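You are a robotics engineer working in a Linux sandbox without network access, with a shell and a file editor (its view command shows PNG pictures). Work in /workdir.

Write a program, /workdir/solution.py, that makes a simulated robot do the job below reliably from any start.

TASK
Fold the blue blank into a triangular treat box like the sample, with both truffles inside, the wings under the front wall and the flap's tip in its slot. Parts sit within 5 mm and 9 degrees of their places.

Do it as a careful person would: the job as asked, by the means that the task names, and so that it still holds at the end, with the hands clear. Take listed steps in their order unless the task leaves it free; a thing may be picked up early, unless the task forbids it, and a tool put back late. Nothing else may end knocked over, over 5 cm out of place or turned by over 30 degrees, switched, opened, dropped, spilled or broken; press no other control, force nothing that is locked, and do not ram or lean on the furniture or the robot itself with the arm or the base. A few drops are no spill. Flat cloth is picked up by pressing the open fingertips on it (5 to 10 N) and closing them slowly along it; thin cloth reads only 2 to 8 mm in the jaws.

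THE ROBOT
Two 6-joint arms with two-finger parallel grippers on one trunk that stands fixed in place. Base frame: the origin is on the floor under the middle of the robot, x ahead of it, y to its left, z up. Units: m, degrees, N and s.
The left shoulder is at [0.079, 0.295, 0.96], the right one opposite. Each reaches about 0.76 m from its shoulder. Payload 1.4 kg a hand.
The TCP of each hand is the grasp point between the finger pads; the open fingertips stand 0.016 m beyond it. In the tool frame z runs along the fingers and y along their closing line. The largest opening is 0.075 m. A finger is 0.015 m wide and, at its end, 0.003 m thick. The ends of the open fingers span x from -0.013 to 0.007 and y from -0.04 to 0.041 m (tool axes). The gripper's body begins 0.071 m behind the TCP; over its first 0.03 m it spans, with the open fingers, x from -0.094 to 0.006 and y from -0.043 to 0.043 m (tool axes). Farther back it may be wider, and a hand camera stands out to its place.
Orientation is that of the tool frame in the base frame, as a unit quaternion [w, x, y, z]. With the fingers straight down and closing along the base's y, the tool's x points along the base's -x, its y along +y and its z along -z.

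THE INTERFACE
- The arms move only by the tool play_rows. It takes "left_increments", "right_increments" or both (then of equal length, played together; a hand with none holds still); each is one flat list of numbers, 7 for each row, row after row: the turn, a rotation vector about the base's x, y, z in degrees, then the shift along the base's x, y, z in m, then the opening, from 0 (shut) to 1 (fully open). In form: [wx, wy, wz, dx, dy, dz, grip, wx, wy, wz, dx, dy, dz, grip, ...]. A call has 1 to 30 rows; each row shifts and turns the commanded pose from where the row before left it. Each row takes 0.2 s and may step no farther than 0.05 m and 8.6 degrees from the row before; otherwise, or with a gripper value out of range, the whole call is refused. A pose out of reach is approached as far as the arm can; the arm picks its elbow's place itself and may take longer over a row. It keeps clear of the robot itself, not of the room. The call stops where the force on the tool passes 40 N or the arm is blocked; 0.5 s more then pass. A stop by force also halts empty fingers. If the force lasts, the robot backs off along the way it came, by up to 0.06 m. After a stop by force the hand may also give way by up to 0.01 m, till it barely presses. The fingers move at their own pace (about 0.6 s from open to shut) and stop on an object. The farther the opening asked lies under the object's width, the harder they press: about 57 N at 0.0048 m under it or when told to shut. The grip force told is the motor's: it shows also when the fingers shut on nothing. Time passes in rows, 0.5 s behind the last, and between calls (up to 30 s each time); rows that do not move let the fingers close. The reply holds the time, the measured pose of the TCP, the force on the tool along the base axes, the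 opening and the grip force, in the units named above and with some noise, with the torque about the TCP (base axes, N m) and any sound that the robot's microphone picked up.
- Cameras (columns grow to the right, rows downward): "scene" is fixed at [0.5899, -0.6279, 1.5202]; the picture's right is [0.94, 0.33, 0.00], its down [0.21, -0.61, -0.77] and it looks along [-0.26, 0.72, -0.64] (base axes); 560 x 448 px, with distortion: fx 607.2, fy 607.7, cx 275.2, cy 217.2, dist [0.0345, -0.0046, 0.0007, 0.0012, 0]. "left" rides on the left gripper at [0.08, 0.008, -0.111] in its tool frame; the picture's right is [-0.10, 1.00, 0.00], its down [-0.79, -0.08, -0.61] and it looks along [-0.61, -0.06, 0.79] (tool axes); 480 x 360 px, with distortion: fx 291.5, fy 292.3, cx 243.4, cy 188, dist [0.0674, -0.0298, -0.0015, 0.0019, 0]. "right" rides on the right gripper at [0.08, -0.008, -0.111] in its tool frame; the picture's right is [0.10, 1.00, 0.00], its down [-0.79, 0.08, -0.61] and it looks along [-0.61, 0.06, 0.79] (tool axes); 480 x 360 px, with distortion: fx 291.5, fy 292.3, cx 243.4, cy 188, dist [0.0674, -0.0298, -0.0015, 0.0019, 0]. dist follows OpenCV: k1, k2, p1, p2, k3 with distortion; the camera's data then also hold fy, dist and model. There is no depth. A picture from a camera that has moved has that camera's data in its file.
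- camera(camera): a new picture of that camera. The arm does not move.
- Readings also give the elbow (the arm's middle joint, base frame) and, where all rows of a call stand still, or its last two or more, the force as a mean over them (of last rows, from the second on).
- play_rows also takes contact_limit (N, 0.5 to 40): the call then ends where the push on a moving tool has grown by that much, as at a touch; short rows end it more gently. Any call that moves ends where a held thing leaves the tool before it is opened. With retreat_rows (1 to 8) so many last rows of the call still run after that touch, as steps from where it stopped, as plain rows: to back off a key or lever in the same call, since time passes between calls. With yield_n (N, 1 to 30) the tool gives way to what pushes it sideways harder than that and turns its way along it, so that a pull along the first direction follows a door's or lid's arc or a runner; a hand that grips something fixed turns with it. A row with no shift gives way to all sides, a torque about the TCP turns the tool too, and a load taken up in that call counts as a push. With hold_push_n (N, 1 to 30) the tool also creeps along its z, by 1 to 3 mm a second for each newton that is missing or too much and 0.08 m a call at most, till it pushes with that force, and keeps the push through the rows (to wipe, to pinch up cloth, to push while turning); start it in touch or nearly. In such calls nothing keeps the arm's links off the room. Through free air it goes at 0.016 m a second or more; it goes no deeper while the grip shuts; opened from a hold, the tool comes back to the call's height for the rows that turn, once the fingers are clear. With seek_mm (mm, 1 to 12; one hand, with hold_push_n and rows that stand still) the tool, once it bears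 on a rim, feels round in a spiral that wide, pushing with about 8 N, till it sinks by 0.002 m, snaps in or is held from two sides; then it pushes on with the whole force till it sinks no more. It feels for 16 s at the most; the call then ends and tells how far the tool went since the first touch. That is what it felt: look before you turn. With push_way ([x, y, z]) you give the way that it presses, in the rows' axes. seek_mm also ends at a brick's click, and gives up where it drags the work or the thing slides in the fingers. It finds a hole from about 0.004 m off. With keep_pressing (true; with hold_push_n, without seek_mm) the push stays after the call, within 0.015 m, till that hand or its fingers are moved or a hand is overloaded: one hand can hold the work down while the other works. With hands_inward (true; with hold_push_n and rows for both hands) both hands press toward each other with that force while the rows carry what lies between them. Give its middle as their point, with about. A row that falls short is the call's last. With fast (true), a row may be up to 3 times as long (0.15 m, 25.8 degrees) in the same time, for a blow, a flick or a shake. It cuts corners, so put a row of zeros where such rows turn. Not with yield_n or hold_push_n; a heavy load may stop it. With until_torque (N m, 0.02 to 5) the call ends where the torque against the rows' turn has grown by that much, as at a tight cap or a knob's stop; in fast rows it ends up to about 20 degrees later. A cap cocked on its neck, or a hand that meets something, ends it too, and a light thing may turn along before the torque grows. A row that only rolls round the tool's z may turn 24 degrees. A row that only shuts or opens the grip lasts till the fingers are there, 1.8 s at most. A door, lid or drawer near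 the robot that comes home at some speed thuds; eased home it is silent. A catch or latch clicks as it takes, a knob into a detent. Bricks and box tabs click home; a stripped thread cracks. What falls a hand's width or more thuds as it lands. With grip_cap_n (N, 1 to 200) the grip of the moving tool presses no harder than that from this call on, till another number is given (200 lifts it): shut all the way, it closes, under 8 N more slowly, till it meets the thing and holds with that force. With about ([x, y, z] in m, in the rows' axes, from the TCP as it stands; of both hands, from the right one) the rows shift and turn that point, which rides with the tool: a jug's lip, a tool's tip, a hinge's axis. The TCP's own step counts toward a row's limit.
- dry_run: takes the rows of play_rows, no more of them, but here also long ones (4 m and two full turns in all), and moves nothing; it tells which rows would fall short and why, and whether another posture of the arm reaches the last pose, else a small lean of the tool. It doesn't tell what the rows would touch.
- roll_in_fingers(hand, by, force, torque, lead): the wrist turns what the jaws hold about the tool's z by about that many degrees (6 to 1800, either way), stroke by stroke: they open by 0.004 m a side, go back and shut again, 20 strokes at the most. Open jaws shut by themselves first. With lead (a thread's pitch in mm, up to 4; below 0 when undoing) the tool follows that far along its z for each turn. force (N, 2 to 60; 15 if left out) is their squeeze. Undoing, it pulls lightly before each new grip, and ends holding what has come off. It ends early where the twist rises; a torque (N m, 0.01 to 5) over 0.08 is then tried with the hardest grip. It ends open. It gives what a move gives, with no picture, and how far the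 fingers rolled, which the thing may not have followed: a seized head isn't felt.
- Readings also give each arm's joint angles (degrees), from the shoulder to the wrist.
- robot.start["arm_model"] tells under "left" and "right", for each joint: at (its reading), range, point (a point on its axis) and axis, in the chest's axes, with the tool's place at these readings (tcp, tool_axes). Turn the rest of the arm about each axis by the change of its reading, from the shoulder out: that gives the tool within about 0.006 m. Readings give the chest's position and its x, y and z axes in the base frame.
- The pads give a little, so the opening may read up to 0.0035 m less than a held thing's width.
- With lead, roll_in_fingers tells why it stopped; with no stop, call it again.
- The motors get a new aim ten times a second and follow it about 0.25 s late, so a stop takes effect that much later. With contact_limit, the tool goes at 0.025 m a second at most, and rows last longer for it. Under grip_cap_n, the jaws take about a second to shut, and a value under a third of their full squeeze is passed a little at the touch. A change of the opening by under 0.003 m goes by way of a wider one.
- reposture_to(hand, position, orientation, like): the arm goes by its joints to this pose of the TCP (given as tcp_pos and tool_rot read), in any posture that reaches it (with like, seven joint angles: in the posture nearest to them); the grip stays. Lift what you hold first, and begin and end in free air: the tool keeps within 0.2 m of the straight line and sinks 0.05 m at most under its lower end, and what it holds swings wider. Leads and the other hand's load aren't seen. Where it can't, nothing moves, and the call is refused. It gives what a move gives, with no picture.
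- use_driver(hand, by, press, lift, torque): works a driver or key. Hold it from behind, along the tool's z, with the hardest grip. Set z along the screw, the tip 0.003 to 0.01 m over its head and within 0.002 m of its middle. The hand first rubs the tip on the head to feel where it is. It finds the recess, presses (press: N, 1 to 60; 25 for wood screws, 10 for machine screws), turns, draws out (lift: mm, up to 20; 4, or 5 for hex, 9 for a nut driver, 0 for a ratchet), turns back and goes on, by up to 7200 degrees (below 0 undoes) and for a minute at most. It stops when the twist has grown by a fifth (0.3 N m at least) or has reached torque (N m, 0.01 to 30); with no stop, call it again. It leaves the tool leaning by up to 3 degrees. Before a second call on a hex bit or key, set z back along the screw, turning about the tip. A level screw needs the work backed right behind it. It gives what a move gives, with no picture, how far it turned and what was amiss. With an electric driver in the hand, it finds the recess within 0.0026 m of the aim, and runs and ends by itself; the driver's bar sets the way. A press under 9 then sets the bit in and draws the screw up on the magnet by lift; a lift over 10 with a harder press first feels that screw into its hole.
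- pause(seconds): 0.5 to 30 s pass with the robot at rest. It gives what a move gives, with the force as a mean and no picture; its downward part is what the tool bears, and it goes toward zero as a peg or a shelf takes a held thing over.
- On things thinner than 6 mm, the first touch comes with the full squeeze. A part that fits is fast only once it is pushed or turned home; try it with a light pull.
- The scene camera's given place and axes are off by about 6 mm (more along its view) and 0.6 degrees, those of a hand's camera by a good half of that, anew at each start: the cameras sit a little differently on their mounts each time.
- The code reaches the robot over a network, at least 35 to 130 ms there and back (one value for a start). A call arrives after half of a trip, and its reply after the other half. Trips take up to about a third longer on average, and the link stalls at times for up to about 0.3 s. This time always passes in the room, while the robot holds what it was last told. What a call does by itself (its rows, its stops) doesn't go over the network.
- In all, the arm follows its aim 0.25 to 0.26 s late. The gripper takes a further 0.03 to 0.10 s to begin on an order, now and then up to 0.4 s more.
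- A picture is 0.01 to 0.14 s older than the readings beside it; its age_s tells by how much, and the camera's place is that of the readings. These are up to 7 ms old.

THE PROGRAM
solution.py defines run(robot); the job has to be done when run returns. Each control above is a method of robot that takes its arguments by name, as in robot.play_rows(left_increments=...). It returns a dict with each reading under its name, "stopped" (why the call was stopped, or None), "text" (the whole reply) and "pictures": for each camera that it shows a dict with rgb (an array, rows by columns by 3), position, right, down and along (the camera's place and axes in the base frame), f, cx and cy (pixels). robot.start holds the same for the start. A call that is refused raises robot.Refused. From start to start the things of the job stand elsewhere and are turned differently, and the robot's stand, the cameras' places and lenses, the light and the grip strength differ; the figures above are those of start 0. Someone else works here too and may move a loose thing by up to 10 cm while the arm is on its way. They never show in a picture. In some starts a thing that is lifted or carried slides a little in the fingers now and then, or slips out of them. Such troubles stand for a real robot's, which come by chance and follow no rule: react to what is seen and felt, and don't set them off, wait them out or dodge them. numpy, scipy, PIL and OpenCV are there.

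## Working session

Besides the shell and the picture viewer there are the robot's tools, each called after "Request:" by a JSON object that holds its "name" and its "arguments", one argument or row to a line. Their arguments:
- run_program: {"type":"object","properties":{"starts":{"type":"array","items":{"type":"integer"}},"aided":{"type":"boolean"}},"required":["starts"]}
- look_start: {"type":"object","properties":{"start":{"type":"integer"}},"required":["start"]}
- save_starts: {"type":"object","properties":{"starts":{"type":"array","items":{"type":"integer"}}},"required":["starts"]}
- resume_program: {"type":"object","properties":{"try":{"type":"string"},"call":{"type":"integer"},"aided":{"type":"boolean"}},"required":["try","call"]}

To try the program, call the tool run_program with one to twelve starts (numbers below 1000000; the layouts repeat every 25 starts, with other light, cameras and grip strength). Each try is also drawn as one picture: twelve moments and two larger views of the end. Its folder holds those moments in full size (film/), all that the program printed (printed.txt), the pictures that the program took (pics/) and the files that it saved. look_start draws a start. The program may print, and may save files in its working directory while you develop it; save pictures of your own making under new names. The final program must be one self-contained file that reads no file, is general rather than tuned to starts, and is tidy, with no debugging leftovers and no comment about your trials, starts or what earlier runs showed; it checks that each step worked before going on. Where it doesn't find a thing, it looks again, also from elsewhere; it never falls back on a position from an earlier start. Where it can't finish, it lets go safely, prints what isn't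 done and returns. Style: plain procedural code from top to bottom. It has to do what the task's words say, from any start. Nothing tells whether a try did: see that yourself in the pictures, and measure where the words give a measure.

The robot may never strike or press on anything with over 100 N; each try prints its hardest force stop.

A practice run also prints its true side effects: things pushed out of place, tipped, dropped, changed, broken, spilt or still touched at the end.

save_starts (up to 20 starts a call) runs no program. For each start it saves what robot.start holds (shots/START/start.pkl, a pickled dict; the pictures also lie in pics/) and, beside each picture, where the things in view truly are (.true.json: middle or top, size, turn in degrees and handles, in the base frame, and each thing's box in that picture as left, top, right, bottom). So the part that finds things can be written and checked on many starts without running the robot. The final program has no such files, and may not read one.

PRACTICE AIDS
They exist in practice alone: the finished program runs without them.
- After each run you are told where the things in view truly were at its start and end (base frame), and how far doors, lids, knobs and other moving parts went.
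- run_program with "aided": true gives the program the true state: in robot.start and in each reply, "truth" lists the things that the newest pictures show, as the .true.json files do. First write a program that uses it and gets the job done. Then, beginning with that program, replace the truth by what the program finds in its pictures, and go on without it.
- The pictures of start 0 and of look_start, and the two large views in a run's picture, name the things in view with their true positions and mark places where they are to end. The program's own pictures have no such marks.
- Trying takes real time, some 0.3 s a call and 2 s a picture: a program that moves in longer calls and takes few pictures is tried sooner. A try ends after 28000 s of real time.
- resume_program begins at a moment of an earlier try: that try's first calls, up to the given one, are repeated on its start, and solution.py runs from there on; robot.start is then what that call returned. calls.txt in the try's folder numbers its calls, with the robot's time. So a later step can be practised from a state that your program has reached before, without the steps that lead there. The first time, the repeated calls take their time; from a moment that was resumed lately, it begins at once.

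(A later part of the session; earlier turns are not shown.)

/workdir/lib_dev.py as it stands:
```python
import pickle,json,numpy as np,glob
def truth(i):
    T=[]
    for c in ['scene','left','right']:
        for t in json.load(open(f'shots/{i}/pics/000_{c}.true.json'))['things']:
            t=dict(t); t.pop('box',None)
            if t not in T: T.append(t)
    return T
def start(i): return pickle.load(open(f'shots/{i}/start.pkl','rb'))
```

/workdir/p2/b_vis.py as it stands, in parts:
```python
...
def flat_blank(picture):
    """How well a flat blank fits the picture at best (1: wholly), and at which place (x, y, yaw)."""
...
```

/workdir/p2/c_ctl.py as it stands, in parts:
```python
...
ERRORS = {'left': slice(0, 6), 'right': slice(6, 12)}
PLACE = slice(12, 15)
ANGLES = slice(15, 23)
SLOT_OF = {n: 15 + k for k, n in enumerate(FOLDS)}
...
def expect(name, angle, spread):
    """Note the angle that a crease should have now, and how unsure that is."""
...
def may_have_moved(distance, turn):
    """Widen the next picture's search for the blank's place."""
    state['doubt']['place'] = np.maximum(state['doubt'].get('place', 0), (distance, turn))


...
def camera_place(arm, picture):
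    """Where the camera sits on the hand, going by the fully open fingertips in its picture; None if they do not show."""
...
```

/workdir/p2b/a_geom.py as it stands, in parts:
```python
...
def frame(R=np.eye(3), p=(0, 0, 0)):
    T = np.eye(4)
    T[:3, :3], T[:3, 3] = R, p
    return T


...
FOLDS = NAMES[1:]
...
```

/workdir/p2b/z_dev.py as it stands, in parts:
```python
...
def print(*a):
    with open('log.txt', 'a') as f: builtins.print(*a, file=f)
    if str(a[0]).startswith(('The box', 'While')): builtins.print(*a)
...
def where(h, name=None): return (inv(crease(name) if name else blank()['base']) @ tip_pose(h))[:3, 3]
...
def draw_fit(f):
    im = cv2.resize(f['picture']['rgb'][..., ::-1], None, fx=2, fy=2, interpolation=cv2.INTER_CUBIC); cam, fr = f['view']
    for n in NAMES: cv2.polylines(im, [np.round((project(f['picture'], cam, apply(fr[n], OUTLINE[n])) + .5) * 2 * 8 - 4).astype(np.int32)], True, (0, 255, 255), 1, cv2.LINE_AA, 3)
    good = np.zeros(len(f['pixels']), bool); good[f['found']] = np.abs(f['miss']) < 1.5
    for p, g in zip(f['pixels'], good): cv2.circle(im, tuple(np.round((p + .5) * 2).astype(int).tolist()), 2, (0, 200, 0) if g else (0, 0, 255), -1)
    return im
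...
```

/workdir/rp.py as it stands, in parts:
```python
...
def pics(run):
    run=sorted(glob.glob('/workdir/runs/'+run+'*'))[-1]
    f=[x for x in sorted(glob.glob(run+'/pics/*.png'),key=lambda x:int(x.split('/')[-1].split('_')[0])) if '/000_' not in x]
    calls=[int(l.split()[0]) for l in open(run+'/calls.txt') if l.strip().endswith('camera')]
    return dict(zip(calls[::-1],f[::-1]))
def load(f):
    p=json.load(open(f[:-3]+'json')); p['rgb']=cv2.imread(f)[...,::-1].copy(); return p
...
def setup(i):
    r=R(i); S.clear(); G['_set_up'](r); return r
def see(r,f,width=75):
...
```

```bash
cd /workdir && cat e41.py; cat p2/z_dev.py; for r in 103_start149 103_start150 103_start153 098_start144; do echo == $r; awk '/CHECKPOINT tip/{f=1} f' runs/$r/log.txt | grep -n 'tip=' | cut -c1-230 | head -14; done
```

```text
def set_up(robot): bootstrap(robot, 221, inside=2)
def fold_box():
    state['inside'] = [np.array([-15., -5, 12]), np.array([15., -5, 12])]
    print('TRUTH', {n: t.get('now') for n, t in DEV['truth'].items() if n in FOLDS})
    state['estimate'][SLOT_OF['left wing']] = 80
    inspect_box()
    shut_flap(shut_walls())
    inspect_box()
    print('TRUTH', {n: t.get('now') for n, t in DEV['truth'].items() if n in FOLDS})
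# ---------------------------------------------------------------- DEV
import pickle
np.set_printoptions(precision=1, suppress=True, linewidth=200)
DEV = dict(calls=0, truth={}, n=0)
import builtins
def print(*a):
    with open('log.txt', 'a') as f: builtins.print(*a, file=f)
    if str(a[0]).startswith(('The box', 'While')): builtins.print(*a)
class Spy:
    def __init__(s, robot): s.robot = robot; s.start = robot.start; s.Refused = getattr(robot, 'Refused', Exception); s.note(robot.start)
    def note(s, r):
        k = 0
        for t in r.get('truth') or []:
            n = t['name'].replace('blue box blank ', '')
            if 'truffle' in n and 'dish' not in n: n += str(k); k += 1
            DEV['truth'][n] = t
        if r.get('pictures'): DEV['pic'] = r['pictures']
        if 'left_tcp_pos' in r: DEV['last'] = {k: v for k, v in r.items() if k not in ('pictures', 'truth')}
    def __getattr__(s, name):
        def f(**k):
            r = getattr(s.robot, name)(**k); DEV['calls'] += 1; s.note(r)
            t = r.get('text', '')
            with open('forces.txt', 'a') as o:
                for h in HANDS:
                    if h + '_increments' in k: builtins.print(DEV['calls'], h[0], 'F', np.array(r[h + '_ft_force']), 'q', np.array(r[h + '_joint angles'])[JOINTS], 'p', np.array(r[h + '_tcp_pos']) * 1000, 'w', r[h + '_width'], (r.get('stopped') or '')[:40], file=o)
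            if r.get('stopped'): print('   STOP', DEV['calls'], r['stopped'][:70], r['left_width'], r['left_gripper_force'])
            for w in ('out of reach', 'click', 'thud', 'slid', 'slip'):
                if w in t: print('   !!', DEV['calls'], [l for l in t.split('\n') if w in l][0][:160])
            return r
        return f
def tr():
    T = DEV['truth']
    if 'blue box blank' not in T: return ''
    b = T['blue box blank']
    return 'T %.0f %.0f %.0f %s' % (*np.array(b['centre'][:2]) * 1000, b['yaw'], 't%.0f ' % b['tilt'] if b['tilt'] > .9 else '') + angles_line(T)
def angles_line(T):
    old = DEV.setdefault('shown', {}); new = {n: T[n]['now'] for n in FOLDS if n in T and abs(T[n]['now'] - old.get(n, 0)) > 1.2}; old.update(new)
    return ' '.join('%s=%.0f' % (short(n), a) for n, a in new.items())
def short(n): return n.replace('left ', 'L').replace('right ', 'R')
def where(h, name=None): return (inv(crease(name) if name else blank()['base']) @ tip_pose(h))[:3, 3]
def st(tag, h='left', cam=None, name=None):
    if cam: state['robot'].camera(camera=cam)
    print(' ', tag, DEV['calls'], 'w %.1f f %.1f' % (state[h]['width'], state[h]['squeeze']), 'F', np.array(DEV['last'][h + '_ft_force']), 'tip', where(h, name), tr() if cam else '')
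_look = look
def draw_fit(f):
    im = cv2.resize(f['picture']['rgb'][..., ::-1], None, fx=2, fy=2, interpolation=cv2.INTER_CUBIC); cam, fr = f['view']
    for n in NAMES: cv2.polylines(im, [np.round((project(f['picture'], cam, apply(fr[n], OUTLINE[n])) + .5) * 2 * 8 - 4).astype(np.int32)], True, (0, 255, 255), 1, cv2.LINE_AA, 3)
    good = np.zeros(len(f['pixels']), bool); good[f['found']] = np.abs(f['miss']) < 1.5
    for p, g in zip(f['pixels'], good): cv2.circle(im, tuple(np.round((p + .5) * 2).astype(int).tolist()), 2, (0, 200, 0) if g else (0, 0, 255), -1)
    return im
def errs():
    T = DEV['truth']
    return ' '.join('%s%+.0f' % (short(n), angle_of(n) - T[n]['now']) for n in FOLDS if n in T and abs(angle_of(n) - T[n]['now']) > (9 if n == 'tip' or 'wing' in n else 3.5))
def look(hand):
    import copy, gzip
    old = where(hand); state.pop('fits', None); before = copy.deepcopy({k: v for k, v in state.items() if k != 'robot'})
    ok = _look(hand); fits = state.pop('fits', [])
    f = ([f for f in fits if f['x'] is state['estimate']] or fits or [None])[-1]
    print('L' + hand[0], DEV['calls'], ok, '%d/%d b%.1f' % (f['matched'].sum(), f['shown'].sum(), f['blur']) if f else '', 'x2' * (len(fits) > 1), 'j', where(hand) - old, np.round(state['estimate'][PLACE]).astype(int),
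          tr() or ' '.join('%s=%.0f' % (short(n), angle_of(n)) for n in FOLDS if abs(angle_of(n)) > 1.5), 'ERR ' + errs() if errs() else '')
    if f: cv2.imwrite('fit_%03d.jpg' % DEV['calls'], draw_fit(f))
    pickle.dump((hand, before, DEV['pic'], DEV['truth']), gzip.open('look_%03d.pkl' % DEV['calls'], 'wb', 1))
    return ok
def checkpoint(name):
    print('CHECKPOINT', name, DEV['calls']); pickle.dump(({k: v for k, v in state.items() if k != 'robot'}, DEV), open('ck_%s.pkl' % name, 'wb'))
def begin(robot, resume=None):
    if resume:
        import glob
        a, b = pickle.load(open(glob.glob('/workdir/runs/%s*/ck_%s.pkl' % resume)[0], 'rb')); state.update(a); DEV.update(b); state['robot'] = Spy(robot); [state[h].setdefault('press', 0) for h in HANDS]
    else: _set_up(Spy(robot))
_set_up = set_up
def set_up(robot): begin(robot, RESUME)
RESUME = None
def bootstrap(robot, number, inside=2):
    class Start:
        start = {**pickle.load(open('/workdir/shots/%d/start.pkl' % number, 'rb')), **robot.start}
        Refused = robot.Refused
        def __getattr__(s, n): return getattr(robot, n)
    _set_up(Spy(Start())); r = state['robot']
    for c in ('left', 'right', 'scene'): r.camera(camera=c)
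    T = DEV['truth']; b = T['blue box blank']
    state['estimate'][PLACE] = (*np.array(b['centre'][:2]) * 1000, b['yaw'])
    state['estimate'][ANGLES] = [T[n]['now'] if n in T else 90 for n in FOLDS]
    state['home'] = state['estimate'][PLACE][:2].copy(); state['closing place'] = np.array([*state['home'], -26])
    state['left']['empty squeeze'] = 45; state['inside'] = [np.zeros(3)] * inside
    for h in HANDS[::-1]: calibrate_camera(h)
    for h in HANDS: get_bearings(h); park(h)

def probe(tag, name, h='left'):
    keep = {k: (state[k].copy()) for k in ('estimate', 'covariance', 'doubt')}
    rd = inv(crease(name)) @ tip_pose(h)
    state['covariance'] = state['covariance'] + np.diag([0, 0, 0, 1.5, 1, 1] * 2 + [1, 1, .3] + [0] * 8) ** 2
    ok = _look(h); state.pop('fits', None)
    T = inv(crease(name)) @ tip_pose(h); w = state[h]['width']
    def d(T):
        y = T[:3, 1] * np.sign(T[0, 1]); a, b = T[:3, 3] + y * w / 2, T[:3, 3] - y * w / 2
        return 'A %.1f %.1f B %.1f %.1f lean %.1f' % (a[0], a[2], b[0], b[2], np.degrees(np.arctan2(y[2], y[0])))
    print(' ', tag, DEV['calls'], ok, 'w %.1f f %.1f' % (w, state[h]['squeeze']), 'F', crease(name)[:3, :3].T @ np.array(DEV['last'][h + '_ft_force']),
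          'Ty %.2f' % (crease(name)[:3, 1] @ np.array(DEV['last'][h + '_torque'])), '| read', d(rd), '| cam', d(T), 'dq', (state['estimate'] - keep['estimate'])[ERRORS[h]], 'ang %.0f' % DEV['truth'].get(name, {}).get('now', -1))
    state.update(keep)
== 103_start149
17:  swept 455 w 0.0 f 41.0 F [ 7.2  3.2 -2.6] tip [-11.8  -6.2  52.8] T 483 99 -24 back=104 flap=-1 tip=95
== 103_start150
16:  swept 382 w 0.0 f 43.9 F [ 5.8  4.8 -2.8] tip [-13.4   4.4  56.8] T 465 170 -18 back=106 flap=-5 tip=98
17:Ll 388 True 166/167 b2.3  j [0.3 1.6 0.4] [446 165 -19] T 461 166 -18 back=52 flap=-1 tip=95 
== 103_start153
16:  swept 425 w 0.0 f 38.4 F [ 5.2  4.1 -1.9] tip [-11.9   0.8  52.5] T 465 91 -27 back=106 flap=-5 tip=101
17:Ll 431 True 193/195 b2.4  j [ 1.7 -3.4  0.1] [462 103 -26] T 464 91 -27 back=54 flap=-1 tip=97 
== 098_start144
21:  swept 376 w 0.0 f 38.6 F [ 7.5  2.2 -2.8] tip [-10.9   1.2  50.2] T 465 52 -24 back=104 flap=-4 tip=104
22:Ll 382 True 202/202 b2.3  j [-0.3 -4.2 -0.9] [466  46 -25] T 466 53 -24 back=53 flap=-1 tip=98 
```

Request:
{"name": "save_starts", "arguments": {
  "starts": [234,228,231]
}}

```text
shots/234: start.pkl, pics/000_scene.true.json, pics/000_right.true.json, pics/000_left.true.json
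shots/228: start.pkl, pics/000_scene.true.json, pics/000_right.true.json, pics/000_left.true.json
shots/231: start.pkl, pics/000_scene.true.json, pics/000_right.true.json, pics/000_left.true.json
```

```bash
cd /workdir && cat rp.py t39.py; cat p2/c_ctl.py | sed -n '1,400p' | grep -n "^def " ; sed -n '/^def settle/,/^def /p;/^def off_aim/,/^def /p;/^def rest_angle/,/^def /p;/^def choose/,/^def /p' p2/*.py; for r in runs/098_* runs/103_*; do echo -n "$r: "; awk '/CHECKPOINT tip/{f=1} {if (match($0,/tip=[0-9]+/)) {v=substr($0,RSTART+4,RLENGTH-4); if(!f) last=v; else s=s" "$1":"v}} END{print last, "->", s}' $r/log.txt; done; grep -h "swept\|pinned .* T \|before" runs/103_*/log.txt | grep -v reach | cut -c1-150 | head -30
```

```text
"""offline replay helpers for pictures of a final-build run"""
import runpy,glob,json,cv2,numpy as np,subprocess,sys
from lib_dev import start
src=''.join(open('/workdir/p2/%s.py'%n).read()+'\n' for n in 'a_geom b_vis c_ctl d_fold d_shut d_fill e_job z_dev'.split())
G={}; exec(compile(src,'dev','exec'),G); S=G['state']; G['print']=print
globals().update({k:v for k,v in G.items() if k not in('__builtins__','print','run')})
def pics(run):
    run=sorted(glob.glob('/workdir/runs/'+run+'*'))[-1]
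    f=[x for x in sorted(glob.glob(run+'/pics/*.png'),key=lambda x:int(x.split('/')[-1].split('_')[0])) if '/000_' not in x]
    calls=[int(l.split()[0]) for l in open(run+'/calls.txt') if l.strip().endswith('camera')]
    return dict(zip(calls[::-1],f[::-1]))
def load(f):
    p=json.load(open(f[:-3]+'json')); p['rgb']=cv2.imread(f)[...,::-1].copy(); return p
class R:
    def __init__(s,i): s.start=start(i)
    def camera(s,camera): return {'pictures':{camera:s.pic}}
def setup(i):
    r=R(i); S.clear(); G['_set_up'](r); return r
def see(r,f,width=75):
    h='left' if 'left' in f else 'right'; r.pic=load(f); a=S[h]
    pose=camera_pose(r.pic)@inv(a['mount_read'])
    q=np.radians([heading(h,pose[:3,3])[0],40,70,70,90,0])
    for p in between(forward(a,q),pose,100,15): q=inverse(a,p,q)
    a['q']=a['aim']=a['command']=q; a['width']=width; S.pop('fits',None)
    ok=G['_look'](h); fits=S.pop('fits',[]); f=([f for f in fits if f['x'] is S['estimate']] or fits or [None])[-1]
    return h,ok,f
from rp import *
import pickle,copy
cv2.setNumThreads(1)
P=pics('111_start221'); r=setup(221)
for h,cs in (('right',(3,5)),('left',(8,10))):
    pl=[camera_place(S[h],load(P[c])) for c in cs]; S[h]['mount']=frame(S[h]['mount_read'][:3,:3],np.mean(pl,0))
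S['estimate'][PLACE]=flat_blank(load(P[13]))[1]
ims={}
def go(c,pre=None):
    if pre: pre()
    h,ok,f=see(r,P[c])
    print(c,ok,f and '%d/%d'%(f['matched'].sum(),f['shown'].sum()),f and 'Lw %d/%d'%(f['matched'][8],f['shown'][8]),np.round(S['estimate'][PLACE]),np.round(S['estimate'][ANGLES]),'sd',np.round(np.sqrt(np.diag(S['covariance']))[[21,22]],1))
    if f: ims[c]=draw_fit(f)
    return ok
def at(x,y,t,d=15,a=8):
    def f(): S['estimate'][PLACE]=(x,y,t); may_have_moved(d,a)
    return f
for c in (15,17,19,21): go(c)
for n in ENDS: expect(n,92,6)
go(179,at(468,194,127)); go(181)
expect('right wing',80,12)
go(195,at(480,202,162)); go(197); go(204,at(471,196,21)); go(206); go(208)
def tro(): may_have_moved(30,15); may_have_bent(*set(FOLDS)-{'tip'}); S['doubt']['left wing']=20
go(219,tro); go(221)
def lw(): expect('left wing',81,12); S['doubt']['left end']=3; may_have_moved(15,8)
pickle.dump({k:v for k,v in S.items() if k!='robot'},open('s221.pkl','wb'))
if not go(233,lw): pass
if not go(235): may_have_moved(60,25)
go(237); go(239); go(247,at(471,171,-26)); go(249); go(251)
cv2.imwrite('a.png',np.vstack([np.hstack([cv2.resize(ims[c],(640,480),interpolation=cv2.INTER_AREA) for c in row]) for row in ((221,233,235),(237,239,249))]))
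29:def read_arm(reply, hand):
39:def set_up(robot):
51:def errors(hand):
55:def tip_pose(hand, key='q'):
60:def joints_for(hand, pose, near):
64:def heading(hand, point):
70:def joint_room(arm, q):
75:def reaches(hand, q, pose):
79:def leeway(hand, poses):
94:def choose(hand, poses_for, options, what):
108:def play(rows_of, still=2, cap=None):
136:def plan(hand, poses, opening=None, press=0, push=(0, 0, 0), step=20, turn=5):
167:def move(hand, *poses, still=2, cap=None, **how):
171:def note_sag(hand):
180:def off_aim(hand):
184:def settle(hand, tolerance=0.8):
198:def regardless(action):
207:def grip(hand, opening, still=3, cap=None):
211:def eased(hand, pose):
218:def travel(hand, pose, opening=None, height=None):
234:def upright(hand, point, tilt):
239:def park(hand):
246:def blank():
250:def angle_of(name):
254:def height_of(name):
259:def free_height():
263:def crease(name):
268:def expect(name, angle, spread):
277:def may_have_moved(distance, turn):
282:def may_have_bent(*names):
287:def is_latched():
292:def expect_latched():
297:def camera_place(arm, picture):
309:def calibrate_camera(hand):
325:def search(picture, blue, sharp, view, estimate, doubt):
359:def fit_picture(hand, picture, doubt):
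def rest_angle(deepest):
    """Where a crease springs back to from its deepest fold."""
    return max(0.0, 0.61 * (deepest - 18))


def rim_samples():
def choose(hand, poses_for, options, what):
    """The first option whose poses leave the arm good room, else the roomiest."""
    best, most = None, 4
    for option in options:
        room = leeway(hand, poses_for(option))
        if room >= 10:
            return option
        if room > most:
            best, most = option, room
    if best is None:
        raise Trouble('%s is out of reach' % what)
    return best


def play(rows_of, still=2, cap=None):
def off_aim(hand):
    return np.linalg.norm(gap(tip_pose(hand), tip_pose(hand, 'aim'))[:3])


def settle(hand, tolerance=0.8):
def settle(hand, tolerance=0.8):
    """Work the joints up to their aim, in free air."""
    arm = state[hand]
    for _ in range(4):
        note_sag(hand)
        if off_aim(hand) < tolerance or arm['force'] > FREE_AIR:
            return
        missing, levers = arm['aim'] - arm['q'], np.linalg.norm(forward(arm, arm['q'], True)[1][:3], axis=0)
        way = np.sign(missing) * (np.abs(missing) * levers > tolerance / 3)
        lead = arm['sag'] + FRICTION * way * np.where(way == arm['way'], 1, 0.8)
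        arm['way'] = way
        play({hand: [(np.where(way, arm['aim'], arm['q']) + lead, arm['opening'])]})


def regardless(action):
runs/098_start138: 92 ->  swept:96
runs/098_start139: 88 ->  swept:103 Ll:98
runs/098_start140: 94 ->  swept:137 Ll:98
runs/098_start141: 93 ->  swept:106 Ll:93
runs/098_start142: 92 ->  swept:97 Ll:95 home:92 home:80 home:69
runs/098_start143: 98 -> 
runs/098_start144: 92 ->  swept:104 Ll:98
runs/098_start145: 90 ->  swept:98
runs/098_start146: 93 ->  swept:100 Ll:93
runs/098_start147: 93 ->  swept:98 Ll:93
runs/103_start148: 92 ->  swept:102 Ll:92
runs/103_start149: 91 ->  swept:95
runs/103_start150: 88 ->  swept:98 Ll:95
runs/103_start151: 91 ->  before:96 swept:133 Ll:96
runs/103_start152: 90 -> 
runs/103_start153: 89 ->  swept:101 Ll:97
runs/103_start154: 85 ->  swept:88 Ll:85 Ll:77 home:73
runs/103_start155: 88 ->  swept:90
runs/103_start156: 93 ->  swept:132 Ll:93
runs/103_start157: 89 ->  swept:96 Ll:90
  pinned 383 w 0.0 f 10.5 F [-3.7 -4.9 10.1] tip [ -0.8 -22.5  -2.6] T 454 164 -26 
  before 388 w 0.0 f 41.3 F [-10.5  -4.1   1.3] tip [119.3   0.4  30.7] T 454 165 -26 
  swept 390 w 0.0 f 40.9 F [ 5.9  6.6 -2.3] tip [-14.4   9.4  53.3] T 454 165 -26 back=107 flap=-10 tip=102
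  before 573 w 0.0 f 43.1 F [2.2 0.4 0.4] tip [85.2  1.  74.1] T 453 164 -26 
  pinned 445 w 0.1 f 0.0 F [-3.3 -3.2 11.2] tip [ -2.6 -24.1  -2. ] T 482 99 -24 
  before 453 w 0.0 f 40.8 F [-10.4  -2.    1. ] tip [122.1   0.9  28.5] T 483 99 -24 
  swept 455 w 0.0 f 41.0 F [ 7.2  3.2 -2.6] tip [-11.8  -6.2  52.8] T 483 99 -24 back=104 flap=-1 tip=95
  before 565 w 0.0 f 40.8 F [ 7.9 -0.4 -0.3] tip [88.4  1.5 69.5] T 483 100 -24 
  pinned 372 w 0.0 f 0.1 F [-4.5 -4.6 13.3] tip [ -3.5 -25.4  -5.4] T 464 170 -19 
  before 380 w 0.0 f 43.8 F [ 7.3  1.3 -2.3] tip [122.5   0.2  30.2] T 464 170 -18 
  swept 382 w 0.0 f 43.9 F [ 5.8  4.8 -2.8] tip [-13.4   4.4  56.8] T 465 170 -18 back=106 flap=-5 tip=98
  before 479 w 0.0 f 40.6 F [-3.7 -0.6 -1.5] tip [89.6  0.6 72.2] T 461 166 -18 
  pinned 480 w 0.0 f 11.2 F [-6.3 -5.2 13.9] tip [ -3.7 -25.4  -3.2] T 494 93 -24 
  before 488 w 0.0 f 45.6 F [ 6.2 -0.2 -0.6] tip [124.4  -0.8  23.9] T 495 95 -24 back=17 tip=96
  swept 490 w 0.0 f 45.2 F [ 7.1  3.  -3.4] tip [-14.9   5.5  46.8] T 495 95 -24 back=112 flap=-4 tip=133
  before 609 w 0.0 f 44.9 F [-6.7  1.4 -0.2] tip [84.2  0.5 76.9] T 489 88 -26 
  pinned 388 w 0.0 f 9.0 F [-4.9 -5.2 11.3] tip [  1.1 -22.4  -2.5] T 471 153 -26 
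  before 394 w 0.0 f 41.0 F [-11.5  -2.5   0.4] tip [121.5  -1.2  25.1] T 472 154 -26 
  swept 396 w 0.0 f 41.5 F [ 7.3  3.3 -2.5] tip [  0.  -24.7  47.6] T 472 154 -26 back=95 flap=1
  before 483 w 0.0 f 40.4 F [1.2 1.8 0. ] tip [93.9  0.2 66.5] T 472 154 -26 
  pinned 415 w 0.3 f 0.5 F [-3.8 -5.  12.4] tip [  0.  -21.6  -0.9] T 464 90 -27 
  before 423 w 0.0 f 38.1 F [ 9.   1.3 -1.9] tip [121.5   2.3  23.1] T 465 91 -27 
  swept 425 w 0.0 f 38.4 F [ 5.2  4.1 -1.9] tip [-11.9   0.8  52.5] T 465 91 -27 back=106 flap=-5 tip=101
  before 508 w 0.0 f 37.5 F [3.3 0.7 1.1] tip [86.7  1.6 70.9] T 467 94 -27 
  pinned 381 w 0.3 f 0.1 F [-4.6 -5.8 13.4] tip [ -0.5 -23.   -2.8] T 458 79 -28 
  before 386 w 0.0 f 45.6 F [-1.3 -0.5  2.3] tip [121.    0.4  28.8] T 459 80 -28 
  swept 388 w 0.0 f 45.6 F [ 7.8  3.  -2.7] tip [-13.    3.4  53.9] T 459 81 -28 back=104 flap=-3 tip=88
  before 505 w 0.0 f 45.0 F [-3.1  0.4 -0.9] tip [86.9  0.1 73.1] T 465 84 -30 
  before 546 w 0.0 f 45.0 F [-9.4 -2.7  2.3] tip [42.2  0.7 45.9] T 476 99 -29 
  pinned 397 w 0.0 f 0.1 F [-2.9 -2.9 10.6] tip [ -0.6 -22.3  -2.3] T 447 137 -26 
```

```bash
cd /workdir && grep -h swept runs/098_start140/log.txt runs/103_start156/log.txt | cut -c1-140; python3 - <<'E'
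import pickle,glob,numpy as np,cv2
from rp import *
for f in sorted(glob.glob('runs/098_*/ck_tip.pkl')+glob.glob('runs/103_*/ck_tip.pkl')):
    a,b=pickle.load(open(f,'rb')); print(f[5:17], '%.1f %.1f'%(a['tip as set'], b['truth']['tip']['now']), end=' | ')
ims=[]
for run,c in (('103_start151',490),('103_start150',382)):
    P=pics(run); ims.append(cv2.resize(cv2.imread(P[c]),None,fx=1.5,fy=1.5)); print(P[c])
cv2.imwrite('a.png',np.hstack(ims))
E
ls runs/103_start151/film runs/103_start150/film; sed -n 488,491p runs/103_start151/calls.txt
```

```text
  swept 403 w 0.0 f 37.2 F [ 6.8  4.4 -2.3] tip [-11.8   3.3  47.4] T 489 158 -22 back=105 flap=4 tip=137
  swept 544 w 0.0 f 38.3 F [ 5.2  3.3 -3.4] tip [-12.6  -2.4  63.1] T 480 101 -25 back=105 flap=7 tip=132
runs/103_start150/film:
00_0s.png
01_34s.png
02_57s.png
03_96s.png
04_143s.png
05_185s.png
06_260s.png
07_326s.png
08_457s.png
09_636s.png
10_705s.png
11_793s.png

runs/103_start151/film:
00_0s.png
01_37s.png
02_80s.png
03_116s.png
04_171s.png
05_250s.png
06_311s.png
07_433s.png
08_606s.png
09_751s.png
10_883s.png
11_1000s.png
488 752.1 s camera
489 756.5 s play_rows
490 756.5 s camera
491 759.5 s play_rowsTraceback (most recent call last):
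  File "<stdin>", line 4, in <module>
KeyError: 'tip as set'
```

View /workdir/a.png

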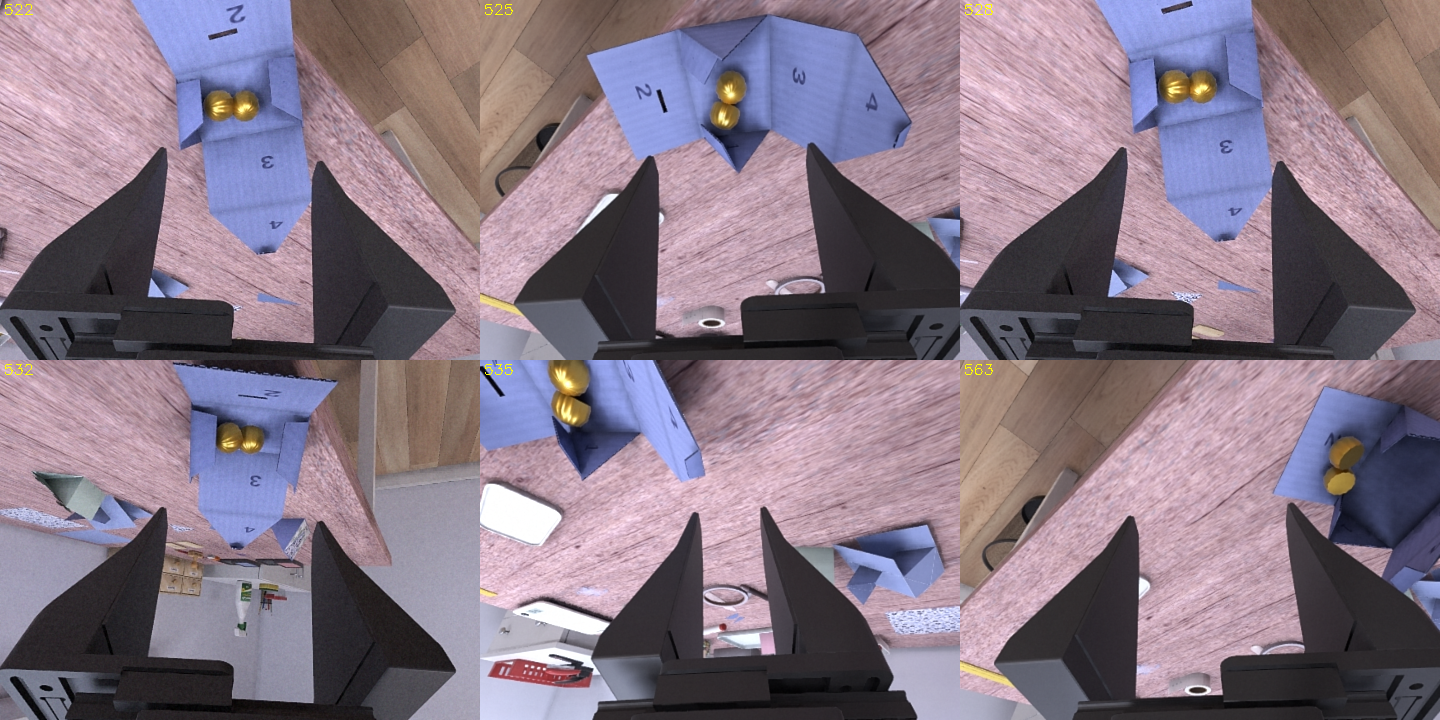

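```bash
cd /workdir && python3 - <<'E'
import pickle,glob,numpy as np,cv2
from rp import *
for f in sorted(glob.glob('runs/098_*/ck_tip.pkl')+glob.glob('runs/103_*/ck_tip.pkl')):
    a,b=pickle.load(open(f,'rb')); print(f[5:17], '%.1f %.1f'%(a.get('tip as set',a['estimate'][SLOT_OF['tip']]), b['truth']['tip']['now']), end=' | ')
ims=[]
for run,c in (('103_start151',490),('103_start150',382)):
    P=pics(run); ims.append(cv2.imread(P[c])); print(P[c])
f=cv2.imread('runs/103_start151/film/09_751s.png'); print(f.shape); ims.append(cv2.resize(f,(int(f.shape[1]*360/f.shape[0]),360)))
cv2.imwrite('a.png',np.hstack(ims))
P=pics('115_start234'); r=setup(234)
print(sorted(P)[:8], [c for c in sorted(P) if c>380])
E
```

```text
098_start138 93.0 91.0 | 098_start139 90.0 88.6 | 098_start140 93.0 94.3 | 098_start141 95.2 93.1 | 098_start142 92.5 91.8 | 098_start143 95.0 98.3 | 098_start144 92.7 92.6 | 098_start145 87.0 90.1 | 098_start146 93.2 92.8 | 098_start147 94.4 92.9 | 103_start148 94.3 91.5 | 103_start149 91.7 90.3 | 103_start150 87.0 88.0 | 103_start151 93.9 91.1 | 103_start152 91.8 90.1 | 103_start153 90.2 89.0 | 103_start154 87.0 84.8 | 103_start155 89.3 88.3 | 103_start156 93.0 92.7 | 103_start157 87.0 89.4 | /workdir/runs/103_start151/pics/539_left.png
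/workdir/runs/103_start150/pics/427_left.png
(400, 640, 3)
[3, 5, 8, 10, 13, 15, 17, 19] [388, 389, 391, 393, 404, 406, 409, 411, 421, 423, 425, 436, 438, 441, 443, 445, 447, 453, 461, 464, 466, 472, 478, 488, 490, 492, 498, 505, 512, 522, 525, 528, 532, 535, 563, 565, 567, 569, 571, 575, 577, 579, 581, 583]
```

View /workdir/a.png

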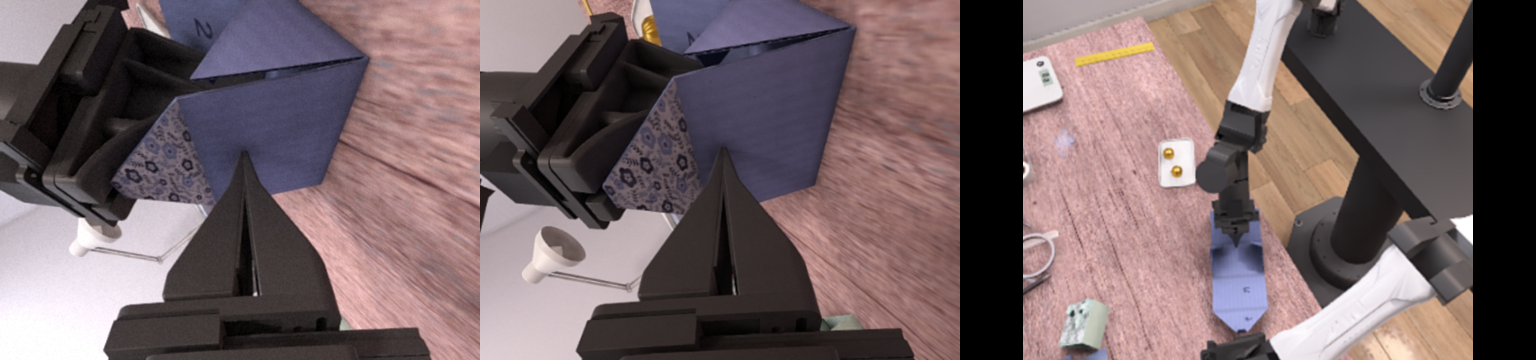

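```bash
cd /workdir && cat > t40.py <<'E'
from rp import *
cv2.setNumThreads(1)
P=pics('115_start234'); r=setup(234)
for h,cs in (('right',(3,5)),('left',(8,10))):
    pl=[camera_place(S[h],load(P[c])) for c in cs]; S[h]['mount']=frame(S[h]['mount_read'][:3,:3],np.mean(pl,0))
S['estimate'][PLACE]=flat_blank(load(P[13]))[1]
ims={}
def go(c,pre=None):
    if pre: pre()
    h,ok,f=see(r,P[c])
    print(c,h,ok,f and '%d/%d'%(f['matched'].sum(),f['shown'].sum()),np.round(S['estimate'][PLACE]),np.round(S['estimate'][ANGLES]), np.round(S['estimate'][ERRORS[h]],1), np.round(where(h)))
    if f: ims[c]=draw_fit(f)
    return ok
print(FOLDS)
for c in (15,17,19): go(c)
for n in FOLDS: expect(n,{'front':28,'back':25,'flap':0,'tip':92}.get(n,85),10)
S['estimate'][PLACE][2]=-26; S['estimate'][PLACE][0]-=30
for c in (411,421,423,425,436,438,441,443,445,447,453,461,464,466,522,525,528,532,535):
    may_have_moved(60,25) if c<445 else may_have_moved(6,3)
    if c in (461,464): expect('back',54,8)
    go(c)
cv2.imwrite('a.png',np.vstack([np.hstack([cv2.resize(ims[c],(640,480),interpolation=cv2.INTER_AREA) for c in row]) for row in ((525,532,535),)]))
E
python3 t40.py; grep -n "start_pos\|blue box blank" -A3 shots/234/pics/000_scene.true.json | head -20 | cut -c1-200
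```

```text
['front', 'back', 'flap', 'tip', 'right end', 'left end', 'right wing', 'left wing']
15 left True 163/163 [525.   9.  32.] [-0.  0.  0.  0. -0.  0. -0.  0.] [-0.1 -0.   0.2 -0.7  0.4  0.1] [-19.  41.  88.]
17 left True 166/166 [524.   9.  32.] [-0.  0.  0.  0. -0.  0. -0.  0.] [-0.2  0.   0.3 -0.8  0.4  0.4] [-45.   7.  68.]
19 left True 157/157 [524.   9.  32.] [-0.  0.  0.  0. -0.  0.  0.  0.] [-0.1 -0.2  0.6 -0.8  0.4  0.5] [40. 35. 88.]
411 left True 118/118 [454.   8. -34.] [30. 19. -3. 93. 91. 92. 84. 72.] [-0.1 -0.2  0.7 -0.8  0.6  0.6] [-46.  19.  82.]
421 left True 121/122 [466.   3. -24.] [32. 18. -1. 93. 91. 93. 84. 74.] [-0.1 -0.2  0.7 -1.1  0.7  0.6] [-39.  13.  70.]
423 left True 138/138 [465.   2. -24.] [22. 19. -2. 93. 91. 93. 85. 74.] [-0.  -0.3  0.7 -1.   0.3  0.8] [-13.   2.  93.]
425 left True 94/96 [467.   4. -24.] [22. 19. -2. 93. 91. 93. 85. 74.] [-0.1 -0.3  0.7 -1.2  0.   0.5] [-41.  45.  68.]
436 left True 98/99 [465.   5. -32.] [22. 19. -2. 93. 91. 93. 85. 73.] [-0.1 -0.1  0.7 -1.2  0.2  0.6] [-42.  41.  62.]
438 left True 153/153 [462.   2. -33.] [22. 19. -2. 93. 91. 93. 85. 73.] [-0.1 -0.2  0.6 -0.9  0.3  0.6] [-16.   5.  96.]
441 right True 135/139 [455.  -2. -35.] [22. 19. -2. 97. 91. 93. 85. 73.] [ 0.   0.3  0.3  1.3  2.4 -0.6] [ -9. -17.  85.]
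443 right True 146/148 [460.  -4. -34.] [22. 19. -2. 99. 91. 93. 85. 72.] [ 0.   0.4  0.3  0.9  2.5 -2.1] [23. -9. 79.]
445 right True 109/109 [456.  -3. -33.] [22. 19. -2. 99. 91. 93. 85. 72.] [-0.   0.2  0.5  1.1  2.5 -2.6] [-21. -10.  58.]
447 right True 109/111 [455.  -7. -33.] [22. 19. -2. 99. 90. 93. 85. 72.] [ 0.   0.1  0.9  1.1  2.5 -2.4] [ -1. -46. 122.]
453 left True 91/91 [458.  -6. -34.] [22. 19. -1. 99. 91. 93. 85. 72.] [ 1.1 -0.3  0.8 -0.9  0.1  0.6] [ -1. 160.  74.]
461 left True 188/189 [459.  -3. -34.] [22. 52. -1. 99. 91. 93. 85. 72.] [ 1.2 -0.1  0.7 -0.9  0.1  0.5] [-40.  -4. 123.]
464 right True 69/69 [457.  -6. -33.] [22. 52. -1. 99. 91. 93. 85. 72.] [ 0.1  0.2  0.6  1.   2.3 -2.2] [  84. -219.  126.]
466 right False None [457.  -6. -33.] [22. 52. -1. 99. 91. 93. 85. 72.] [ 0.1  0.2  0.6  1.   2.3 -2.2] [ 152. -155.   61.]
522 right True 149/150 [459.  -3. -34.] [22. 52. -1. 99. 91. 92. 85. 72.] [-0.   0.2  0.6  1.2  2.3 -2.3] [-11. -36. 129.]
525 left True 188/189 [458.  -4. -34.] [22. 52. -1. 98. 91. 92. 85. 72.] [ 1.3 -0.2  0.6 -0.8  0.3  0.5] [-32.   2. 129.]
528 right True 144/144 [459.  -2. -34.] [22. 52. -1. 98. 91. 92. 86. 72.] [-0.   0.2  0.6  1.1  2.3 -2.3] [-11. -23. 128.]
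532 right True 142/158 [457.  -3. -33.] [22. 52. -1. 99. 91. 92. 86. 72.] [-0.1  0.1  0.8  1.1  2.5 -2.3] [   1. -113.  119.]
535 left True 103/104 [458.  -3. -34.] [22. 52. -2. 99. 91. 92. 86. 72.] [ 1.3 -0.3  0.6 -0.5  0.2  0.6] [  5. 125. 121.]
1:{"time_s": 0.0, "things": [{"name": "blue box blank", "centre": [0.522, 0.007, 0.751], "size": [0.1, 0.07, 0.002], "yaw": 32.0, "tilt": 0, "foot_top_z": [0.75, 0.751], "box": [197, 280, 267, 343]}, 
```

View /workdir/a.png

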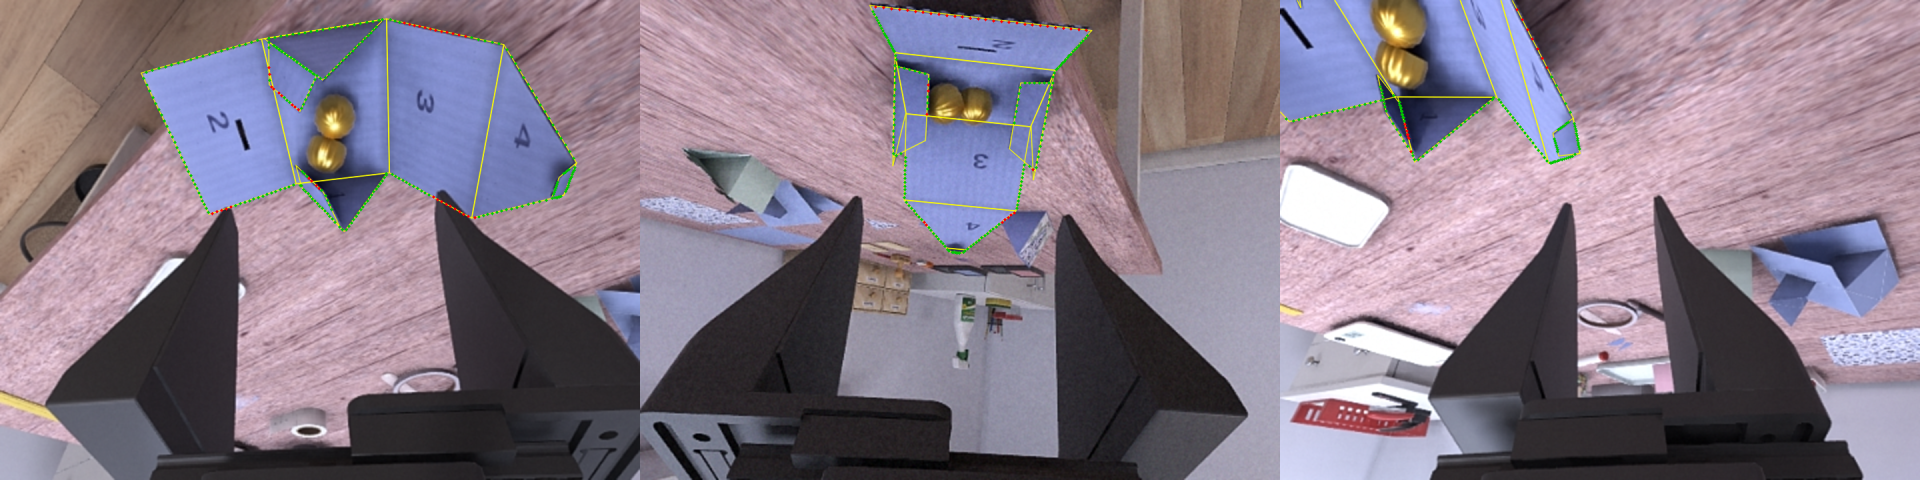

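```bash
cd /workdir && sed -n '1,60p;108,183p;198,245p' p2/c_ctl.py
```

```text
# ---------------------------------------------------------------- moving the arms

HANDS = ('left', 'right')
FULL_OPENING = 75.0
SQUEEZE = {'left': 200, 'right': 1.5}  # N; the right hand handles the soft truffles
FRICTION = np.radians([0.38, 1.3, 0.68, 0.95, 0.8, 0.72])  # how far a moving joint trails its command
FREE_AIR = 20  # N; the joints' friction alone reads less
STIFFNESS = np.array([80, 80, 80, 10, 10, 10]) * 1000.0  # N mm per radian
# corners of the gripper's body and camera, from the fingertips
BULK = [(x, y, z) for y in (-43, 43) for x, z in ((-98, -86), (2, -86), (-98, -130))] + [(96, -30, -120), (96, 30, -120)]

# The estimate: both arms' joint errors, the blank's place and its crease angles.
ERRORS = {'left': slice(0, 6), 'right': slice(6, 12)}
PLACE = slice(12, 15)
ANGLES = slice(15, 23)
SLOT_OF = {n: 15 + k for k, n in enumerate(FOLDS)}

state = {}  # the robot, both arms and what is known of the blank


class Trouble(Exception):
    """A step did not work."""


class Slipped(Trouble):
    """The jaws lost their hold."""


def read_arm(reply, hand):
    """Take over a reply's readings."""
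    arm = state[hand]
    w, x, y, z = reply[hand + '_tool_rot']
    pose = frame(Rotation.from_quat([x, y, z, w]).as_matrix(), np.array(reply[hand + '_tcp_pos']) * 1000) @ TIP
    arm['q'] = inverse(arm, pose, np.radians(reply[hand + '_joint angles'])[JOINTS])
    arm['width'], arm['squeeze'] = reply[hand + '_width'] * 1000, reply[hand + '_gripper_force']
    arm['force'], arm['torque'] = np.linalg.norm(reply[hand + '_ft_force']), np.array(reply[hand + '_torque'])


def set_up(robot):
    """Each arm has q (its joints as read), aim (where they should be) and command (the aim and its lead)."""
    state.update(robot=robot, estimate=np.zeros(23), sounds='', doubt={}, slack=1, inside=[], presses=0,
                 covariance=np.diag(np.array([1, 1.5, 1.5, 3, 3, 3] * 2 + [15, 15, 3] + [0.3] * 8) ** 2))
    state['tip as set'] = 0
    for hand in HANDS:
        arm = state[hand] = make_arm(robot.start, hand)
        read_arm(robot.start, hand)
        arm.update(command=arm['q'], aim=arm['q'], way=np.zeros(6), sag=np.zeros(6), press=0,
                   opening=FULL_OPENING, seen=False, midblue=0.015)


def errors(hand):
    return np.radians(state['estimate'][ERRORS[hand]])


def tip_pose(hand, key='q'):
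    """Where the fingertips truly are, or are aimed."""
    return forward(state[hand], state[hand][key] + errors(hand))


def joints_for(hand, pose, near):
def play(rows_of, still=2, cap=None):
    """Send each hand its rows (joint command, opening), then some rows that stand still."""
    numbers = {hand: [] for hand in rows_of}
    for k in range(max(map(len, rows_of.values())) + still):
        steps = {}
        for hand, rows in rows_of.items():
            arm = state[hand]
            before = forward(arm, arm['command']) @ inv(TIP)
            arm['command'], arm['opening'] = rows[min(k, len(rows) - 1)]
            d = gap(before, forward(arm, arm['command']) @ inv(TIP))
            steps[hand] = np.r_[np.degrees(d[3:]), d[:3] / 1000]
        parts = 1 + int(max(max(np.linalg.norm(s[:3]) / 8.4, np.linalg.norm(s[3:]) / 0.048) for s in steps.values()))
        for hand, s in steps.items():
            numbers[hand] += [[*(s / parts), np.clip(state[hand]['opening'] / FULL_OPENING, 0, 1)]] * parts
    count = len(numbers[hand])
    for chunk in np.array_split(np.arange(count), -(-count // 30)):
        increments = {hand + '_increments': np.array(rows)[chunk].ravel().tolist() for hand, rows in numbers.items()}
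        reply = state['robot'].play_rows(**increments, grip_cap_n=cap or max(SQUEEZE[hand] for hand in rows_of))
        for hand in HANDS:
            read_arm(reply, hand)
        state['sounds'] += reply['text'] if 'click' in reply['text'] else ''
        stop = reply['stopped'] or 'out of reach' in reply['text'] and max(map(off_aim, rows_of)) > 12 and 'short of its aim'
        if stop:
            for hand in rows_of:
                state[hand].update(command=state[hand]['q'], aim=state[hand]['q'], press=0)
            raise (Slipped if 'held thing' in stop else Trouble)('the arm was ' + stop)


def plan(hand, poses, opening=None, press=0, push=(0, 0, 0), step=20, turn=5):
    """Rows through the poses, leading the joints by their friction, a downward press and any other push (N).

    A press is taken off before the hand moves, and put on gently at the first pose."""
    arm, rows = state[hand], []

    def add(width):
        force = np.add(push, (0, 0, -arm['press']))
        lead = arm['sag'] + FRICTION * arm['way'] + force @ forward(arm, arm['aim'], True)[1][:3] / STIFFNESS
        rows.append((arm['aim'] + lead, width))

    openings = np.broadcast_to(arm['opening'] if opening is None else opening, len(poses))
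    previous = arm['q']
    if press < arm['press']:
        arm['press'] = press
        add(arm['opening'])
    for pose, width in zip(poses, openings):
        for point in between(tip_pose(hand, 'aim'), pose, step, turn):
            q = joints_for(hand, point, arm['aim'])
            if not reaches(hand, q, point) or joint_room(arm, q) < min(1, joint_room(arm, arm['q']) - 1):
                arm['aim'] = arm['q']
                raise Trouble('a pose is out of the %s arm\'s reach' % hand)
            arm['way'] = np.clip(arm['way'] + (q - previous) / np.radians(0.12), -1, 1)
            arm['aim'] = previous = q
            add(width)
        while arm['press'] < press:
            arm['press'] = min(press, arm['press'] + np.clip(arm['press'], 2, 6))
            add(width)
    return rows


def move(hand, *poses, still=2, cap=None, **how):
    play({hand: plan(hand, list(poses), **how)}, still, cap)


def note_sag(hand):
    """At rest in free air: what the joints trail their command by, beyond their friction."""
    arm = state[hand]
    lag = arm['command'] - arm['q']
    if arm['force'] < FREE_AIR:
        kept = np.clip(arm['sag'], lag - FRICTION, lag + FRICTION)
        arm['sag'] = np.where(np.abs(arm['way']) == 1, lag - arm['way'] * FRICTION, kept)


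def off_aim(hand):
    return np.linalg.norm(gap(tip_pose(hand), tip_pose(hand, 'aim'))[:3])


def regardless(action):
    """Do something in which the jaws may well lose their hold, which stops the robot."""
    for _ in range(3):
        try:
            return action()
        except Slipped:
            continue


def grip(hand, opening, still=3, cap=None):
    play({hand: [(state[hand]['command'], opening)]}, still, cap)


def eased(hand, pose):
    """The pose, its fingers tilted away from the shoulder as far as the arm's reach needs."""
    spot = shift(*pose[:3, 3]) @ turn_z(heading(hand, pose[:3, 3])[0])
    tilts = [spot @ turn_y(-tilt) @ inv(spot) @ pose for tilt in range(0, 61, 4)]
    return choose(hand, lambda tilted: [tilted], tilts, 'a pose')


def travel(hand, pose, opening=None, height=None):
    """Go to a pose by way of the free air over the blank."""
    arm, rows, height = state[hand], [], height or free_height()
    for k, stop in enumerate((tip_pose(hand, 'aim'), pose)):
        above = eased(hand, shift(z=max(0, TABLE + height - stop[2, 3])) @ stop)
        q = arm['aim']
        for point in between(tip_pose(hand, 'aim'), above, 100, 20):
            q = joints_for(hand, eased(hand, point) if k else point, q)
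        stops = np.linspace(arm['aim'], q, 2 + int(np.degrees(np.abs(q - arm['aim']).max()) / 7))[1:]
        poses = [forward(arm, joints + errors(hand)) for joints in stops]
        dips = [k * (TABLE + height - point[2, 3]) for point in poses]
        poses = [eased(hand, shift(z=dip) @ point) if dip > 3 else point for point, dip in zip(poses, dips)]
        rows += plan(hand, poses, opening if k else None, step=45, turn=8)
    play({hand: rows + plan(hand, [pose], opening, step=25, turn=7)})


def upright(hand, point, tilt):
    """A pose at the point, the fingers tilted away from the shoulder."""
    return shift(*point) @ turn_z(heading(hand, np.array(point))[0]) @ turn_y(-tilt) @ DOWN


def park(hand):
    travel(hand, upright(hand, (340, 400 if hand == 'left' else -400, TABLE + 190), 0))


# ---------------------------------------------------------------- keeping track of the blank
```

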